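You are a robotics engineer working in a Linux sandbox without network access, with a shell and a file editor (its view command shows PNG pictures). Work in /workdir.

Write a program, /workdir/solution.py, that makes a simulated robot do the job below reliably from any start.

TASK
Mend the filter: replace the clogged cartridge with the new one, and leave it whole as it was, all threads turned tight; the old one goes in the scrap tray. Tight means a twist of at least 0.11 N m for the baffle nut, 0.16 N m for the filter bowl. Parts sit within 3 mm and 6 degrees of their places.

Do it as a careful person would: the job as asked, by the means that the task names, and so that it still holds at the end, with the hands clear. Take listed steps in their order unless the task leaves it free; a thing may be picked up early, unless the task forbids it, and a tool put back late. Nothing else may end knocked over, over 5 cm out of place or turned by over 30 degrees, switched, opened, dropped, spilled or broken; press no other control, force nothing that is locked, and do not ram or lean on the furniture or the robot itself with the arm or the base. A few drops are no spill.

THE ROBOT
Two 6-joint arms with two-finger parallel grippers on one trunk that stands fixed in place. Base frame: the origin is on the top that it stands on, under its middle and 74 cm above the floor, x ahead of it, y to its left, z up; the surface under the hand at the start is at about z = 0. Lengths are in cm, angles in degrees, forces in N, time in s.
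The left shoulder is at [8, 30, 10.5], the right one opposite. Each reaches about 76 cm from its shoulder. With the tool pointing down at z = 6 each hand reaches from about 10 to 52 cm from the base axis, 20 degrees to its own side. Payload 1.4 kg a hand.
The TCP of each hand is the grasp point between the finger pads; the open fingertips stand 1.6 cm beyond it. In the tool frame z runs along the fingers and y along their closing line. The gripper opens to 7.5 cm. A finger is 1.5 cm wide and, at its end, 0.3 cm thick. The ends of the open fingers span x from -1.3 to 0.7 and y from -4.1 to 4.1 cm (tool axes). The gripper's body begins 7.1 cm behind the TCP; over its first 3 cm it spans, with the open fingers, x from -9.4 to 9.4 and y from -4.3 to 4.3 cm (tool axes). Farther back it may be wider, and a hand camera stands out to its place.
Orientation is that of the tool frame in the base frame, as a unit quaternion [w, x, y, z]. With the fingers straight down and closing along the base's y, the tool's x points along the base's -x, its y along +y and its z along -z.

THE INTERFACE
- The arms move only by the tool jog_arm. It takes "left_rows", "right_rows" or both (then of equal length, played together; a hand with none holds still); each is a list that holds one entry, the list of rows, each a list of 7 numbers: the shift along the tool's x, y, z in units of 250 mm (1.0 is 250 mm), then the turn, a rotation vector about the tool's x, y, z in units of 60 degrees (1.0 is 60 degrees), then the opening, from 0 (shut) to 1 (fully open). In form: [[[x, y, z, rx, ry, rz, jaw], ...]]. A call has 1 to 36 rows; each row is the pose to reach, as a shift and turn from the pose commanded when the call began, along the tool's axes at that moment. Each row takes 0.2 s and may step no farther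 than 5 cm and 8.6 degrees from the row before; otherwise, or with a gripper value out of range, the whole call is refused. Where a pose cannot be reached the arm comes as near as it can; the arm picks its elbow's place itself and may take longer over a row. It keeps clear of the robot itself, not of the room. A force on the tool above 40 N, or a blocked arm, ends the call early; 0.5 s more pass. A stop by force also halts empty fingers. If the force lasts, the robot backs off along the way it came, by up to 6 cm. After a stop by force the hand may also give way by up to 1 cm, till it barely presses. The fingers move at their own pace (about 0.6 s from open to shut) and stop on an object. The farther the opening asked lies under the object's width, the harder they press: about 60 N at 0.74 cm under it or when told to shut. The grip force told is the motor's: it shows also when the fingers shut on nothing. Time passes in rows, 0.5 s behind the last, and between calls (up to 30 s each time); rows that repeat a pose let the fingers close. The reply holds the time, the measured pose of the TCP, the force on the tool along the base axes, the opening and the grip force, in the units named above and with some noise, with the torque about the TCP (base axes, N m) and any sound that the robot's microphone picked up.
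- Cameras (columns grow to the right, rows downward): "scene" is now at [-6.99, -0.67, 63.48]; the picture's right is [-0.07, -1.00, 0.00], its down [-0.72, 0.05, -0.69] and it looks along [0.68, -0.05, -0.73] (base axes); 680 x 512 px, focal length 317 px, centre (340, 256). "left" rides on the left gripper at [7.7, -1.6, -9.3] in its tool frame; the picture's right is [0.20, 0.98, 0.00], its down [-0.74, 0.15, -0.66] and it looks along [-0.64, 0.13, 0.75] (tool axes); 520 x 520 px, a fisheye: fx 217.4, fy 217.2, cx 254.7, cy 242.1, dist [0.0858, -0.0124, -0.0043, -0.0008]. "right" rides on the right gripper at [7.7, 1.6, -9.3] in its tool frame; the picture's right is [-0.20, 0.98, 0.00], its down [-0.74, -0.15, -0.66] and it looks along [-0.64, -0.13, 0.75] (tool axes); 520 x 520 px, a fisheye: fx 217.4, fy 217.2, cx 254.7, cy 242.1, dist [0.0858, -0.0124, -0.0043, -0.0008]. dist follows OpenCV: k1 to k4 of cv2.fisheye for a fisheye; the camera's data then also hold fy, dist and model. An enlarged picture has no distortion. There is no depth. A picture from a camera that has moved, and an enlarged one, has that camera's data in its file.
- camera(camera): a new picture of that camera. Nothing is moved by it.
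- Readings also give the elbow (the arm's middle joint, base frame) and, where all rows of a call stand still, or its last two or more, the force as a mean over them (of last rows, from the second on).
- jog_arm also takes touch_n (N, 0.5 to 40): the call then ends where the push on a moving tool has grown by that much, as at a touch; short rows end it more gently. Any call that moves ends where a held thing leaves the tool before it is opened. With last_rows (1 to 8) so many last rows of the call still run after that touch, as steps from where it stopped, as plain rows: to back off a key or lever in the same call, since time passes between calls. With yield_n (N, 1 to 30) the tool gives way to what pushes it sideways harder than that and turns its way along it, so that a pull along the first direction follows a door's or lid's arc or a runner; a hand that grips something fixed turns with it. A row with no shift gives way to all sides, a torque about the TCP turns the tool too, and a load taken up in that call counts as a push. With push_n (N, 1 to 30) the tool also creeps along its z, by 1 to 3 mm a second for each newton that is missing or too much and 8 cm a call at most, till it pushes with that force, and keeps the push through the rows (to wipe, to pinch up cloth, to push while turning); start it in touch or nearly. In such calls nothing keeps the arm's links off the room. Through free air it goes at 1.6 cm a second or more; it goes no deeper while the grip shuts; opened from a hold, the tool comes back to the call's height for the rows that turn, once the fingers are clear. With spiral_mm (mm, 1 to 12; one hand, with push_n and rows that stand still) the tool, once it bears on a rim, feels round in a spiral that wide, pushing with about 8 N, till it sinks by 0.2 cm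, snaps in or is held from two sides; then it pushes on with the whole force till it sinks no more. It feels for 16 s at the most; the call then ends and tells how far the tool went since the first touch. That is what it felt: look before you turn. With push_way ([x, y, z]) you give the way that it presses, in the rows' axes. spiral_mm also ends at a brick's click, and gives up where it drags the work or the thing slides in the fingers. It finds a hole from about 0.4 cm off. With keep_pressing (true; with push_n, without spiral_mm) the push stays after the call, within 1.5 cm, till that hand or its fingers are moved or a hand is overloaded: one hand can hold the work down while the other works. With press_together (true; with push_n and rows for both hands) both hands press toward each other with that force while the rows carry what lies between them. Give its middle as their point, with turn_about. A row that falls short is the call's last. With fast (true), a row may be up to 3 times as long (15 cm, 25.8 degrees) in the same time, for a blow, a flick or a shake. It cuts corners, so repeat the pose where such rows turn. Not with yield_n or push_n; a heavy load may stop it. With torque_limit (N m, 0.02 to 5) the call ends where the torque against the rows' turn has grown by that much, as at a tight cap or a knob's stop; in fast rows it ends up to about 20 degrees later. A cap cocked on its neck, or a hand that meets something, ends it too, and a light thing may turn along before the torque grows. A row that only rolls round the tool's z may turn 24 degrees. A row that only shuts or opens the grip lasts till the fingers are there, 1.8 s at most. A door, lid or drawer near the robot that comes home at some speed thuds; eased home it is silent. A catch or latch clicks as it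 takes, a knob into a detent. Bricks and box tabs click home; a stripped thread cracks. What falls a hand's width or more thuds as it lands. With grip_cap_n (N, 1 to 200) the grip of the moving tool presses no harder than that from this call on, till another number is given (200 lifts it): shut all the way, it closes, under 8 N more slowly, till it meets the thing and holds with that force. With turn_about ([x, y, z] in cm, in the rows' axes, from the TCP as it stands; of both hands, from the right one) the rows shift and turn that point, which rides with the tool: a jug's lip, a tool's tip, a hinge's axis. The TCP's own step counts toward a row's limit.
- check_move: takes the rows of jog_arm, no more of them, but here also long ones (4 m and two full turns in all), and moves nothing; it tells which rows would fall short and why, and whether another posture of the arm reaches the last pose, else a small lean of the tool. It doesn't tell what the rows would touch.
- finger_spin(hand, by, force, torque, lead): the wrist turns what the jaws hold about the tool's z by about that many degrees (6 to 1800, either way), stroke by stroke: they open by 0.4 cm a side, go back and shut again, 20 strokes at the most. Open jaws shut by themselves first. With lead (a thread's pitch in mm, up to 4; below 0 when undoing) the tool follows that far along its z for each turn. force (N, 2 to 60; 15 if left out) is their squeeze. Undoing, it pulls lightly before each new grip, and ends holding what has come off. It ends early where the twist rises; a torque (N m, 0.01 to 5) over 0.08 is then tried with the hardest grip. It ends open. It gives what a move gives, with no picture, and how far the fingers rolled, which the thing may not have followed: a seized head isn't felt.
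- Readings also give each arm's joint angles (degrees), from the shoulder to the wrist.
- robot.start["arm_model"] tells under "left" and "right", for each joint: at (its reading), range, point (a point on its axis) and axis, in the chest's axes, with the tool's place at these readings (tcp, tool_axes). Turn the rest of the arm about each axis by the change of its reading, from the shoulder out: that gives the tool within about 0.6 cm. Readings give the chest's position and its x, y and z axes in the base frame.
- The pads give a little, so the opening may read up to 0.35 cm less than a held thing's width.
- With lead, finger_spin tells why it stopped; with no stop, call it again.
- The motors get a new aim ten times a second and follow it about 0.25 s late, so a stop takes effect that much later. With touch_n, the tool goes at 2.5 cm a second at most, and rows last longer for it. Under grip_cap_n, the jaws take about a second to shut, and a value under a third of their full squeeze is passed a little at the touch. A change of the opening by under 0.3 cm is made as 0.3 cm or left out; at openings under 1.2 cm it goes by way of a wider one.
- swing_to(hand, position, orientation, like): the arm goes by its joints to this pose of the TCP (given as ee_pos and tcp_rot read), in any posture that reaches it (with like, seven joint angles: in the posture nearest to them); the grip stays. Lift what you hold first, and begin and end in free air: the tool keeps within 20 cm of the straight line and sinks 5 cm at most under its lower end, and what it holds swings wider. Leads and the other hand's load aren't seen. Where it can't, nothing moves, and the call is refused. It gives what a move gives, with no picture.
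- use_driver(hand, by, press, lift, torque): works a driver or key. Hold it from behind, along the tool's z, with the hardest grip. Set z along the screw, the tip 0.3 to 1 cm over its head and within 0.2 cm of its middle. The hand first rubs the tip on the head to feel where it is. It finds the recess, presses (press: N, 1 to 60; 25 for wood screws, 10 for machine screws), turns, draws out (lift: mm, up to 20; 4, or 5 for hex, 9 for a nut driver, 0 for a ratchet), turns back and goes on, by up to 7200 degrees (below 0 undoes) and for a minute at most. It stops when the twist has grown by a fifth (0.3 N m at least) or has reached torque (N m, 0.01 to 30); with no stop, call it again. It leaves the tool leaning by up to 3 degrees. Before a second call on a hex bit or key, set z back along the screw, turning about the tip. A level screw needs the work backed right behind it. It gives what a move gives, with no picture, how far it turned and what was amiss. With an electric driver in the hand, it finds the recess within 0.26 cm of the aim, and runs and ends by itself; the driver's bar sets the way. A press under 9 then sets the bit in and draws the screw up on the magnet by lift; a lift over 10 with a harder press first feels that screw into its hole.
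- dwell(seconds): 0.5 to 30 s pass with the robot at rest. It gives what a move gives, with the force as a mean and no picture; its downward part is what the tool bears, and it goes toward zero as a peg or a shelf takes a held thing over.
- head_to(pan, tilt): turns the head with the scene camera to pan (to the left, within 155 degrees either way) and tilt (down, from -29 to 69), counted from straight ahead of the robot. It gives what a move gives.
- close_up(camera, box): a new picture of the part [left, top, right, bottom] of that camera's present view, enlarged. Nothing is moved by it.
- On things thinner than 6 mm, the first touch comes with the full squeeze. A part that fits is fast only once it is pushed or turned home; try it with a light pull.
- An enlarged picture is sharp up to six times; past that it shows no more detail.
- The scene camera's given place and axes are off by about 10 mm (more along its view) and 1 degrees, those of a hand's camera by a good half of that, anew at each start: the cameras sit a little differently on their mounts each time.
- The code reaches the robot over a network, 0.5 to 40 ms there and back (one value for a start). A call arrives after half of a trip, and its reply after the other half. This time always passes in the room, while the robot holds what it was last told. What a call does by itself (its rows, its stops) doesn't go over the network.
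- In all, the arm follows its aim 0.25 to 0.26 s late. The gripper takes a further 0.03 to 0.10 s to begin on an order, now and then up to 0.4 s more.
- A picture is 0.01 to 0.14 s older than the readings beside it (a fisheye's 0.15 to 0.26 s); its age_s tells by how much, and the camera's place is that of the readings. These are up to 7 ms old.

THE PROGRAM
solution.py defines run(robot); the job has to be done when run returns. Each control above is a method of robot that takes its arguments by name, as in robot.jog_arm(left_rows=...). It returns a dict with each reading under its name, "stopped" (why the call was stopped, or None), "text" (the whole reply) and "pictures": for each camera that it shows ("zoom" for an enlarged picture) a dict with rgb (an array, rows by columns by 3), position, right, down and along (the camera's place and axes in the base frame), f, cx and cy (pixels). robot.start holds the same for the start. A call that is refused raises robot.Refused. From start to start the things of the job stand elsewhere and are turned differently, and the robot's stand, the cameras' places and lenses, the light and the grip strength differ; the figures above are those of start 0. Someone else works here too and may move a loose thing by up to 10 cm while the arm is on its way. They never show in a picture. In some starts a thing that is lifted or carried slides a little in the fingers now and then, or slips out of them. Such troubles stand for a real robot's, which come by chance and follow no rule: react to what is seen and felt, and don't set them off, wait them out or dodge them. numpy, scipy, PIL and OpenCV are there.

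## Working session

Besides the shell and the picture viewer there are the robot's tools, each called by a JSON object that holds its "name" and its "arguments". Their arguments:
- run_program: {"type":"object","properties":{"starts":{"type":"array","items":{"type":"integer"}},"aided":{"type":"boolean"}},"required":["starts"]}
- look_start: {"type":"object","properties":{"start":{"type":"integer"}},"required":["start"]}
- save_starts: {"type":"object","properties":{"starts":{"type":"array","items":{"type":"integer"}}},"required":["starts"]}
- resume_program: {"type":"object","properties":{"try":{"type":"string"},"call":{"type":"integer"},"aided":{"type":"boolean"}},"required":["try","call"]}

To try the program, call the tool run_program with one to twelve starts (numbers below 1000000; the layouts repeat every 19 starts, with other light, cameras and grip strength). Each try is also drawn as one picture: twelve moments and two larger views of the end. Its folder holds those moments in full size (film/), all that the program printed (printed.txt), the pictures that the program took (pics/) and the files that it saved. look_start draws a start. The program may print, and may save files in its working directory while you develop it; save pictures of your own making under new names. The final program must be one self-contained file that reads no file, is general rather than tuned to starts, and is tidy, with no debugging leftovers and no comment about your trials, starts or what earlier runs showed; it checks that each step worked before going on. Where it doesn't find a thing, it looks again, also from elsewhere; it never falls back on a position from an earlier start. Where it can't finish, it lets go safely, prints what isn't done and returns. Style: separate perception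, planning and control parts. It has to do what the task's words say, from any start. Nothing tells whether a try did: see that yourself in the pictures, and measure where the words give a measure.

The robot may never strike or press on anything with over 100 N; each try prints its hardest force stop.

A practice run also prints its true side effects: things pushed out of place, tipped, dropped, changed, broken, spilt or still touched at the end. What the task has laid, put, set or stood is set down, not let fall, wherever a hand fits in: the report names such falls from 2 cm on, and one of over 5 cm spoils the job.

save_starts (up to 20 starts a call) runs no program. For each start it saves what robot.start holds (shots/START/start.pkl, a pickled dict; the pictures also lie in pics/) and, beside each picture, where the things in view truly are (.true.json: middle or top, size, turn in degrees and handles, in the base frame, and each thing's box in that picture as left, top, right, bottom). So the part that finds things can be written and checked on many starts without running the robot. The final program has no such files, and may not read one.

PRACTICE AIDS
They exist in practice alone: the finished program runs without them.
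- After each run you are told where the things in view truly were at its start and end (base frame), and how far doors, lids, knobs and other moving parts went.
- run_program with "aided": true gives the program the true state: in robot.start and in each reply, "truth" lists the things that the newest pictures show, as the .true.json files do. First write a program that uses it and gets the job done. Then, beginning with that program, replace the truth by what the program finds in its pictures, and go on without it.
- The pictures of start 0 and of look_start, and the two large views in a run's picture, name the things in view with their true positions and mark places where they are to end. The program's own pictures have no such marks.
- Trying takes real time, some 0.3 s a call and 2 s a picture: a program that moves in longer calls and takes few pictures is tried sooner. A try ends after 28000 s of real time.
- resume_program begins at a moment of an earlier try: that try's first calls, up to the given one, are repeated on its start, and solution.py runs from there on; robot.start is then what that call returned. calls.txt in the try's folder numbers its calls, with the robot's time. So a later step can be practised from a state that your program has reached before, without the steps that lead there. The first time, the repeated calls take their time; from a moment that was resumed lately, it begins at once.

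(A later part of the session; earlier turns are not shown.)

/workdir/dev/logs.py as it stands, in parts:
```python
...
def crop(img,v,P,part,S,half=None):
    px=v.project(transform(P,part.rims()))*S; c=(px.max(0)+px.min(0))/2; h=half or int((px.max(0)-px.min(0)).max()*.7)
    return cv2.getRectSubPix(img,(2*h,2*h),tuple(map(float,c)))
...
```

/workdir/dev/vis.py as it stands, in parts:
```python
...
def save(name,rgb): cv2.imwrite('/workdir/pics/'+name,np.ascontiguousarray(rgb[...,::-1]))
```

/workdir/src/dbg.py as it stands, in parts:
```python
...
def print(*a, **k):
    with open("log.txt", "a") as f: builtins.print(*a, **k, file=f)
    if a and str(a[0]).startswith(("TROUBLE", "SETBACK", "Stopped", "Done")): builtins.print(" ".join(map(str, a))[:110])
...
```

{"name": "resume_program", "arguments": {"try": "071_start160", "call": 509, "aided": true}}

```text
start 160: the program ran to its end; ended at 981 s after 1 calls; force stops 0; side effects: filter baffle is still touched; picture: runs/089_start160/film.png
truly, at the start (base frame, cm): cartridge middle [33.9, 17.4, 2.5], turned -106.0 degrees; baffle nut middle [34.0, 4.0, 9.0], turned -90.0 degrees; filter bowl middle [34.0, 4.0, 9.0], turned -90.0 degrees; bowl guard middle [34.0, 4.0, 7.9], turned -90.0 degrees; clogged cartridge middle [34.0, 4.0, 6.6], turned -90.0 degrees; scrap tray top [38.5, -13.5, 1.2], turned -90.0 degrees; scrap tray middle [38.5, -13.5, 2.2], turned -90.0 degrees; yellow cloth middle [26.6, -43.0, 1.7], its own corners [[36.7, -40.4, 0.8], [34.6, -48.5, 0.1], [21.4, -46.5, 0.1], [21.7, -32.9, 0.1]], 29% lying open; grey t-shirt middle [30.7, 51.7, 4.4], its own corners (two of the hem, then the upper outer ends) [[31.6, 42.3, 0.4], [28.8, 52.7, 0.2], [43.6, 43.6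, 1.2], [24.8, 44.8, 0.1]], the middle of its top edge [34.0, 62.7, 0.4], 12% lying open; filter head middle [34.0, 4.0, 5.2], turned -90.0 degrees; filter service board middle [34.0, 4.0, 1.0], turned -90.0 degrees; filter leaflet middle [60.5, 3.1, 13.3], turned -95.0 degrees
truly, at the end (base frame, cm): cartridge middle [34.0, 4.0, 6.6], turned 144.0 degrees; baffle nut middle [33.9, 4.0, 9.1], turned 65.0 degrees; filter bowl middle [26.4, 12.8, 5.5], turned 94.0 degrees; bowl guard middle [32.0, 24.5, 3.7], turned -60.0 degrees; clogged cartridge middle [38.4, -13.6, 2.9], turned -143.0 degrees; scrap tray top [38.5, -13.5, 1.2], turned -90.0 degrees; filter head middle [34.0, 4.0, 5.2], turned -91.0 degrees; filter service board middle [34.0, 4.0, 1.0], turned -90.0 degrees; scrap tray middle [38.5, -13.5, 2.2], turned -90.0 degrees; yellow cloth middle [26.6, -43.0, 1.7], its own corners [[36.7, -40.4, 0.8], [34.6, -48.5, 0.1], [21.4, -46.5, 0.1], [21.7, -32.9, 0.1]], 29% lying open; filter leaflet middle [60.5, 3.1, 13.3], turned -95.0 degrees
t 980.9 left Tz 0.37 w 2.34 grip 40.5 [('nut', 9.1, 65.0), ('bowl', 5.5, 94.0), ('head', 5.2, -91.0)]
```

{"name": "resume_program", "arguments": {"try": "071_start160", "call": 595, "aided": true}}

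```text
start 160: the program ran to its end; ended at 1157 s after 1 calls; force stops 0; side effects: filter bowl is still touched; picture: runs/090_start160/film.png
truly, at the start (base frame, cm): cartridge middle [33.9, 17.4, 2.5], turned -106.0 degrees; baffle nut middle [34.0, 4.0, 9.0], turned -90.0 degrees; filter bowl middle [34.0, 4.0, 9.0], turned -90.0 degrees; bowl guard middle [34.0, 4.0, 7.9], turned -90.0 degrees; clogged cartridge middle [34.0, 4.0, 6.6], turned -90.0 degrees; scrap tray top [38.5, -13.5, 1.2], turned -90.0 degrees; scrap tray middle [38.5, -13.5, 2.2], turned -90.0 degrees; yellow cloth middle [26.6, -43.0, 1.7], its own corners [[36.7, -40.4, 0.8], [34.6, -48.5, 0.1], [21.4, -46.5, 0.1], [21.7, -32.9, 0.1]], 29% lying open; grey t-shirt middle [30.7, 51.7, 4.4], its own corners (two of the hem, then the upper outer ends) [[31.6, 42.3, 0.4], [28.8, 52.7, 0.2], [43.6, 43.6, 1.2], [24.8, 44.8, 0.1]], the middle of its top edge [34.0, 62.7, 0.4], 12% lying open; filter head middle [34.0, 4.0, 5.2], turned -90.0 degrees; filter service board middle [34.0, 4.0, 1.0], turned -90.0 degrees; filter leaflet middle [60.5, 3.1, 13.3], turned -95.0 degrees
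truly, at the end (base frame, cm): cartridge middle [34.0, 4.0, 6.6], turned 144.0 degrees; baffle nut middle [34.0, 4.0, 9.0], turned 65.0 degrees; filter bowl middle [34.0, 4.0, 9.0], turned 97.0 degrees; bowl guard middle [32.0, 24.4, 3.7], turned -60.0 degrees; clogged cartridge middle [38.4, -13.6, 2.9], turned -143.0 degrees; scrap tray top [38.5, -13.5, 1.2], turned -90.0 degrees; filter head middle [34.0, 4.0, 5.2], turned -91.0 degrees; filter service board middle [34.0, 4.0, 1.0], turned -90.0 degrees; scrap tray middle [38.5, -13.5, 2.2], turned -90.0 degrees; yellow cloth middle [26.6, -43.0, 1.7], its own corners [[36.7, -40.4, 0.8], [34.6, -48.5, 0.1], [21.4, -46.5, 0.1], [21.7, -32.9, 0.1]], 29% lying open; filter leaflet middle [60.5, 3.1, 13.3], turned -95.0 degrees
t 1157.4 left Tz 0.28 w 4.23 grip 22.1 [('nut', 9.0, 65.0), ('bowl', 9.0, 97.0), ('head', 5.2, -91.0)]
```

{"name": "resume_program", "arguments": {"try": "071_start161", "call": 479, "aided": true}}

```text
start 161: the program ran to its end; ended at 934 s after 1 calls; force stops 0; side effects: filter baffle is still touched; picture: runs/091_start161/film.png
truly, at the start (base frame, cm): cartridge middle [35.8, -2.8, 2.5], turned -113.0 degrees; baffle nut middle [29.0, 4.0, 9.0], turned -90.0 degrees; filter bowl middle [29.0, 4.0, 9.0], turned -90.0 degrees; bowl guard middle [29.0, 4.0, 7.9], turned -90.0 degrees; scrap tray top [33.5, -13.5, 1.2], turned -90.0 degrees; scrap tray middle [33.5, -13.5, 2.2], turned -90.0 degrees; yellow cloth middle [21.6, -43.0, 1.7], its own corners [[31.7, -40.4, 0.8], [29.6, -48.5, 0.1], [16.4, -46.5, 0.1], [16.7, -32.9, 0.1]], 29% lying open; filter leaflet middle [52.2, -6.7, 13.3], turned -91.0 degrees; grey t-shirt middle [25.7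, 51.7, 4.4], its own corners (two of the hem, then the upper outer ends) [[26.6, 42.3, 0.4], [23.8, 52.7, 0.2], [38.6, 43.6, 1.2], [19.8, 44.8, 0.1]], the middle of its top edge [29.0, 62.7, 0.4], 12% lying open; filter head middle [29.0, 4.0, 5.2], turned -90.0 degrees; filter service board middle [29.0, 4.0, 1.0], turned -90.0 degrees
truly, at the end (base frame, cm): cartridge middle [29.0, 4.0, 6.6], turned -68.0 degrees; baffle nut middle [29.0, 4.0, 9.0], turned 75.0 degrees; filter bowl middle [35.5, 23.1, 5.5], turned 124.0 degrees; bowl guard middle [25.2, 16.3, 3.7], turned -75.0 degrees; clogged cartridge middle [33.3, -13.5, 2.9], turned -143.0 degrees; scrap tray top [33.5, -13.5, 1.2], turned -90.0 degrees; filter head middle [29.0, 4.0, 5.2], turned -91.0 degrees; filter service board middle [29.0, 4.0, 1.0], turned -90.0 degrees; scrap tray middle [33.5, -13.5, 2.2], turned -90.0 degrees; yellow cloth middle [21.6, -43.0, 1.7], its own corners [[31.7, -40.4, 0.8], [29.6, -48.5, 0.1], [16.4, -46.5, 0.1], [16.7, -32.9, 0.1]], 29% lying open; filter leaflet middle [52.2, -6.7, 13.3], turned -91.0 degrees
t 934.2 left Tz 0.45 w 2.36 grip 42.3 [('nut', 9.0, 75.0), ('bowl', 5.5, 124.0), ('head', 5.2, -91.0)]
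```

{"name": "resume_program", "arguments": {"try": "071_start161", "call": 565, "aided": true}}

```text
start 161: the program ran to its end; ended at 1108 s after 1 calls; force stops 0; side effects: filter bowl is still touched; picture: runs/092_start161/film.png
truly, at the start (base frame, cm): cartridge middle [35.8, -2.8, 2.5], turned -113.0 degrees; baffle nut middle [29.0, 4.0, 9.0], turned -90.0 degrees; filter bowl middle [29.0, 4.0, 9.0], turned -90.0 degrees; bowl guard middle [29.0, 4.0, 7.9], turned -90.0 degrees; scrap tray top [33.5, -13.5, 1.2], turned -90.0 degrees; scrap tray middle [33.5, -13.5, 2.2], turned -90.0 degrees; yellow cloth middle [21.6, -43.0, 1.7], its own corners [[31.7, -40.4, 0.8], [29.6, -48.5, 0.1], [16.4, -46.5, 0.1], [16.7, -32.9, 0.1]], 29% lying open; filter leaflet middle [52.2, -6.7, 13.3], turned -91.0 degrees; grey t-shirt middle [25.7, 51.7, 4.4], its own corners (two of the hem, then the upper outer ends) [[26.6, 42.3, 0.4], [23.8, 52.7, 0.2], [38.6, 43.6, 1.2], [19.8, 44.8, 0.1]], the middle of its top edge [29.0, 62.7, 0.4], 12% lying open; filter head middle [29.0, 4.0, 5.2], turned -90.0 degrees; filter service board middle [29.0, 4.0, 1.0], turned -90.0 degrees
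truly, at the end (base frame, cm): cartridge middle [29.1, 4.0, 6.6], turned -68.0 degrees; baffle nut middle [29.0, 4.0, 9.1], turned 75.0 degrees; filter bowl middle [29.0, 4.0, 9.0], turned 91.0 degrees; bowl guard middle [25.2, 16.3, 3.7], turned -75.0 degrees; clogged cartridge middle [33.3, -13.5, 2.9], turned -143.0 degrees; scrap tray top [33.5, -13.5, 1.2], turned -90.0 degrees; filter head middle [29.0, 4.0, 5.2], turned -91.0 degrees; filter service board middle [29.0, 4.0, 1.0], turned -90.0 degrees; scrap tray middle [33.5, -13.5, 2.2], turned -90.0 degrees; yellow cloth middle [21.6, -43.0, 1.7], its own corners [[31.7, -40.4, 0.8], [29.6, -48.5, 0.1], [16.4, -46.5, 0.1], [16.7, -32.9, 0.1]], 29% lying open; filter leaflet middle [52.2, -6.7, 13.3], turned -91.0 degrees
t 1108.0 left Tz 0.32 w 4.27 grip 25.8 [('nut', 9.1, 75.0), ('bowl', 9.0, 91.0), ('head', 5.2, -91.0)]
```

{"name": "resume_program", "arguments": {"try": "071_start162", "call": 506, "aided": true}}

```text
start 162: the program ran to its end; ended at 962 s after 1 calls; force stops 0; side effects: filter baffle is still touched; picture: runs/093_start162/film.png
truly, at the start (base frame, cm): cartridge middle [31.1, 16.1, 2.5], turned 132.0 degrees; baffle nut middle [34.0, -1.0, 9.0], turned -90.0 degrees; filter bowl middle [34.0, -1.0, 9.0], turned -90.0 degrees; bowl guard middle [34.0, -1.0, 7.9], turned -90.0 degrees; scrap tray top [38.5, -18.5, 1.2], turned -90.0 degrees; scrap tray middle [38.5, -18.5, 2.2], turned -90.0 degrees; grey t-shirt middle [30.7, 46.7, 4.4], its own corners (two of the hem, then the upper outer ends) [[31.6, 37.3, 0.4], [28.8, 47.7, 0.2], [43.6, 38.6, 1.2], [24.8, 39.8, 0.1]], the middle of its top edge [34.0, 57.7, 0.4], 12% lying open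; yellow cloth middle [26.6, -48.0, 1.7], its own corners [[36.7, -45.4, 0.8], [34.6, -53.5, 0.1], [21.4, -51.5, 0.1], [21.7, -37.9, 0.1]], 29% lying open; filter leaflet middle [57.0, 6.3, 13.3], turned -92.0 degrees; filter head middle [34.0, -1.0, 5.2], turned -90.0 degrees; filter service board middle [34.0, -1.0, 1.0], turned -90.0 degrees
truly, at the end (base frame, cm): cartridge middle [34.0, -1.0, 6.6], turned 110.0 degrees; baffle nut middle [34.0, -1.0, 9.0], turned 73.0 degrees; filter bowl middle [26.6, 7.6, 5.5], turned 86.0 degrees; bowl guard middle [40.3, 11.3, 3.7], turned -70.0 degrees; clogged cartridge middle [38.3, -18.6, 2.9], turned -131.0 degrees; scrap tray top [38.5, -18.5, 1.2], turned -90.0 degrees; filter head middle [34.0, -1.0, 5.2], turned -91.0 degrees; filter service board middle [34.0, -1.0, 1.0], turned -90.0 degrees; scrap tray middle [38.5, -18.5, 2.2], turned -90.0 degrees; filter leaflet middle [57.0, 6.3, 13.3], turned -92.0 degrees; yellow cloth middle [26.6, -48.0, 1.7], its own corners [[36.7, -45.4, 0.8], [34.6, -53.5, 0.1], [21.4, -51.5, 0.1], [21.7, -37.9, 0.1]], 29% lying open
t 961.8 left Tz 0.36 w 2.38 grip 39.9 [('nut', 9.0, 73.0), ('bowl', 5.5, 86.0), ('head', 5.2, -91.0)]
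```

{"name": "resume_program", "arguments": {"try": "071_start162", "call": 586, "aided": true}}

```text
start 162: the program ran to its end; ended at 1127 s after 1 calls; force stops 0; side effects: filter bowl is still touched; picture: runs/094_start162/film.png
truly, at the start (base frame, cm): cartridge middle [31.1, 16.1, 2.5], turned 132.0 degrees; baffle nut middle [34.0, -1.0, 9.0], turned -90.0 degrees; filter bowl middle [34.0, -1.0, 9.0], turned -90.0 degrees; bowl guard middle [34.0, -1.0, 7.9], turned -90.0 degrees; scrap tray top [38.5, -18.5, 1.2], turned -90.0 degrees; scrap tray middle [38.5, -18.5, 2.2], turned -90.0 degrees; grey t-shirt middle [30.7, 46.7, 4.4], its own corners (two of the hem, then the upper outer ends) [[31.6, 37.3, 0.4], [28.8, 47.7, 0.2], [43.6, 38.6, 1.2], [24.8, 39.8, 0.1]], the middle of its top edge [34.0, 57.7, 0.4], 12% lying open; yellow cloth middle [26.6, -48.0, 1.7], its own corners [[36.7, -45.4, 0.8], [34.6, -53.5, 0.1], [21.4, -51.5, 0.1], [21.7, -37.9, 0.1]], 29% lying open; filter leaflet middle [57.0, 6.3, 13.3], turned -92.0 degrees; filter head middle [34.0, -1.0, 5.2], turned -90.0 degrees; filter service board middle [34.0, -1.0, 1.0], turned -90.0 degrees
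truly, at the end (base frame, cm): cartridge middle [34.0, -1.0, 6.6], turned 110.0 degrees; baffle nut middle [34.0, -1.0, 9.1], turned 73.0 degrees; filter bowl middle [34.0, -1.0, 9.0], turned 90.0 degrees; bowl guard middle [40.3, 11.3, 3.7], turned -70.0 degrees; clogged cartridge middle [38.3, -18.6, 2.9], turned -131.0 degrees; scrap tray top [38.5, -18.5, 1.2], turned -90.0 degrees; filter head middle [34.0, -1.0, 5.2], turned -91.0 degrees; filter service board middle [34.0, -1.0, 1.0], turned -90.0 degrees; scrap tray middle [38.5, -18.5, 2.2], turned -90.0 degrees; filter leaflet middle [57.0, 6.3, 13.3], turned -92.0 degrees; yellow cloth middle [26.6, -48.0, 1.7], its own corners [[36.7, -45.4, 0.8], [34.6, -53.5, 0.1], [21.4, -51.5, 0.1], [21.7, -37.9, 0.1]], 29% lying open
t 1127.3 left Tz 0.29 w 4.25 grip 22.0 [('nut', 9.1, 73.0), ('bowl', 9.0, 90.0), ('head', 5.2, -91.0)]
```

{"name": "resume_program", "arguments": {"try": "071_start163", "call": 480, "aided": true}}

```text
start 163: the program ran to its end; ended at 940 s after 1 calls; force stops 0; side effects: filter baffle is still touched; picture: runs/095_start163/film.png
truly, at the start (base frame, cm): cartridge middle [32.4, 10.7, 2.5], turned -63.0 degrees; baffle nut middle [29.0, -1.0, 9.0], turned -90.0 degrees; filter bowl middle [29.0, -1.0, 9.0], turned -90.0 degrees; bowl guard middle [29.0, -1.0, 7.9], turned -90.0 degrees; scrap tray top [33.5, -18.5, 1.2], turned -90.0 degrees; scrap tray middle [33.5, -18.5, 2.2], turned -90.0 degrees; grey t-shirt middle [25.7, 46.7, 4.4], its own corners (two of the hem, then the upper outer ends) [[26.6, 37.3, 0.4], [23.8, 47.7, 0.2], [38.6, 38.6, 1.2], [19.8, 39.8, 0.1]], the middle of its top edge [29.0, 57.7, 0.4], 12% lying open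; yellow cloth middle [21.6, -48.0, 1.7], its own corners [[31.7, -45.4, 0.8], [29.6, -53.5, 0.1], [16.4, -51.5, 0.1], [16.7, -37.9, 0.1]], 29% lying open; filter leaflet middle [54.5, -0.9, 13.3], turned -82.0 degrees; filter head middle [29.0, -1.0, 5.2], turned -90.0 degrees; filter service board middle [29.0, -1.0, 1.0], turned -90.0 degrees
truly, at the end (base frame, cm): cartridge middle [29.0, -1.0, 6.6], turned -51.0 degrees; baffle nut middle [29.0, -1.0, 9.1], turned 74.0 degrees; filter bowl middle [35.5, 19.9, 5.5], turned 120.0 degrees; bowl guard middle [21.6, 9.6, 3.7], turned -91.0 degrees; clogged cartridge middle [33.4, -18.6, 2.9], turned -136.0 degrees; scrap tray top [33.5, -18.5, 1.2], turned -90.0 degrees; filter head middle [29.0, -1.0, 5.2], turned -91.0 degrees; filter service board middle [29.0, -1.0, 1.0], turned -90.0 degrees; scrap tray middle [33.5, -18.5, 2.2], turned -90.0 degrees; filter leaflet middle [54.5, -0.9, 13.3], turned -82.0 degrees; yellow cloth middle [21.6, -48.0, 1.7], its own corners [[31.7, -45.4, 0.8], [29.6, -53.5, 0.1], [16.4, -51.5, 0.1], [16.7, -37.9, 0.1]], 29% lying open
t 939.5 left Tz 0.38 w 2.38 grip 41.8 [('nut', 9.1, 74.0), ('bowl', 5.5, 120.0), ('head', 5.2, -91.0)]
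```

{"name": "resume_program", "arguments": {"try": "071_start163", "call": 563, "aided": true}}

```text
start 163: the program ran to its end; ended at 1112 s after 1 calls; force stops 0; side effects: filter bowl is still touched; picture: runs/096_start163/film.png
truly, at the start (base frame, cm): cartridge middle [32.4, 10.7, 2.5], turned -63.0 degrees; baffle nut middle [29.0, -1.0, 9.0], turned -90.0 degrees; filter bowl middle [29.0, -1.0, 9.0], turned -90.0 degrees; bowl guard middle [29.0, -1.0, 7.9], turned -90.0 degrees; scrap tray top [33.5, -18.5, 1.2], turned -90.0 degrees; scrap tray middle [33.5, -18.5, 2.2], turned -90.0 degrees; grey t-shirt middle [25.7, 46.7, 4.4], its own corners (two of the hem, then the upper outer ends) [[26.6, 37.3, 0.4], [23.8, 47.7, 0.2], [38.6, 38.6, 1.2], [19.8, 39.8, 0.1]], the middle of its top edge [29.0, 57.7, 0.4], 12% lying open; yellow cloth middle [21.6, -48.0, 1.7], its own corners [[31.7, -45.4, 0.8], [29.6, -53.5, 0.1], [16.4, -51.5, 0.1], [16.7, -37.9, 0.1]], 29% lying open; filter leaflet middle [54.5, -0.9, 13.3], turned -82.0 degrees; filter head middle [29.0, -1.0, 5.2], turned -90.0 degrees; filter service board middle [29.0, -1.0, 1.0], turned -90.0 degrees
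truly, at the end (base frame, cm): cartridge middle [29.0, -1.0, 6.6], turned -51.0 degrees; baffle nut middle [29.0, -1.0, 9.1], turned 74.0 degrees; filter bowl middle [29.0, -1.0, 9.0], turned 85.0 degrees; bowl guard middle [21.6, 9.6, 3.7], turned -91.0 degrees; clogged cartridge middle [33.4, -18.6, 2.9], turned -136.0 degrees; scrap tray top [33.5, -18.5, 1.2], turned -90.0 degrees; filter head middle [29.0, -1.0, 5.2], turned -91.0 degrees; filter service board middle [29.0, -1.0, 1.0], turned -90.0 degrees; scrap tray middle [33.5, -18.5, 2.2], turned -90.0 degrees; filter leaflet middle [54.5, -0.9, 13.3], turned -82.0 degrees; yellow cloth middle [21.6, -48.0, 1.7], its own corners [[31.7, -45.4, 0.8], [29.6, -53.5, 0.1], [16.4, -51.5, 0.1], [16.7, -37.9, 0.1]], 29% lying open
t 1112.3 left Tz 0.3 w 4.32 grip 22.7 [('nut', 9.1, 74.0), ('bowl', 9.0, 85.0), ('head', 5.2, -91.0)]
```

```bash
cd /workdir; cp dev/solution_v8_final.py solution.py; cmp solution.py runs/071_start152/solution.py && echo "restored"; python3 - <<'P'
import glob
def load(d): return [l.split() for l in open(d+'/calls.txt')]
for d in sorted(glob.glob('runs/08[4-9]*')+glob.glob('runs/09*')):
    a=load('runs/071_'+d.split('_')[1]); b=load(d)[:-1]
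    bad=[(x[0],x[1],y[1]) for x,y in zip(a,b) if abs(float(x[1])-float(y[1]))>0.11]
    print(d,len(b),'first differences',bad[:2])
P
```

```text
restored
runs/084_start154 595 first differences []
runs/085_start158 493 first differences []
runs/086_start158 582 first differences []
runs/087_start159 497 first differences []
runs/088_start159 585 first differences []
runs/089_start160 509 first differences []
runs/090_start160 595 first differences []
runs/091_start161 479 first differences []
runs/092_start161 565 first differences [('506', '973.3', '973.9'), ('507', '976.5', '977.0')]
runs/093_start162 506 first differences []
runs/094_start162 586 first differences []
runs/095_start163 480 first differences []
runs/096_start163 563 first differences []
```

```bash
cd /workdir; python3 - <<'P'
from PIL import Image, ImageDraw
sheet=Image.new('RGB',(4*400,3*300))
for k,s in enumerate(range(152,164)):
    im=Image.open(f'runs/071_start{s}/film.png').convert('RGB').crop((960+80,400+50,960+240,400+170)).resize((400,300),Image.LANCZOS)
    ImageDraw.Draw(im).text((4,4),str(s),fill=(255,255,0))
    sheet.paste(im,(k%4*400,k//4*300))
sheet.save('dev/ends_071.png')
P
cmp solution.py runs/071_start163/solution.py && echo "identical to the tested file"; python3 -m py_compile solution.py && echo compiles; grep -nE "debug|truth|open\(|pickle|TODO|start [0-9]|trial" solution.py; awk 'length>120' solution.py | wc -l; tail -22 solution.py; cat runs/071_start1*/printed.txt | sort | uniq -c
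```

```text
identical to the tested file
compiles
0
                with suppress(Trouble):
                    self.use(hand)
                    self.recover(hand.load)
        with suppress(Trouble):
            self.use(None)


def run(robot):
    job = Job(robot)
    steps = [(job.take_off, part) for part in (GUARD, BOWL, NUT, OLD)]
    steps += [(job.put_on, part) for part in (NEW, NUT, BOWL, GUARD)]
    try:
        job.prepare()
        while steps:
            job.persist(*steps[0])
            del steps[0]
    except Trouble as trouble:
        undone = ", ".join(f"{step.__name__.replace('_', ' ')} the {part.name}" for step, part in steps)
        print(f"Stopped because {trouble}. Not done: {undone}.")
    else:
        print("Done: the filter is mended.")
    job.stand_clear()
     12 Done: the filter is mended.
```

View /workdir/dev/ends_071.png

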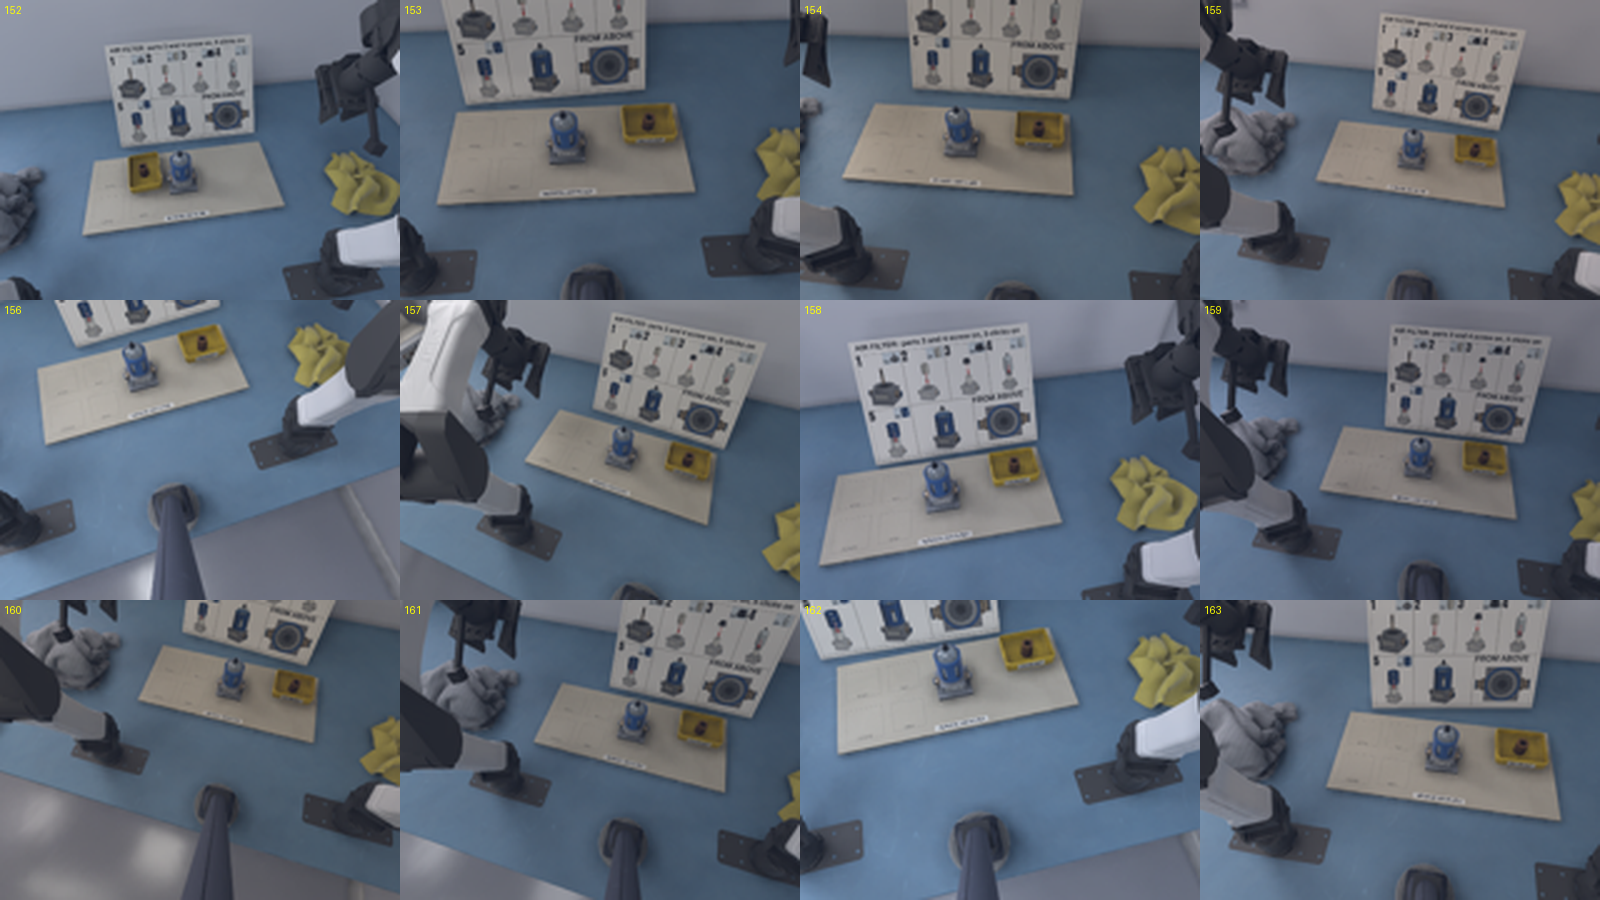

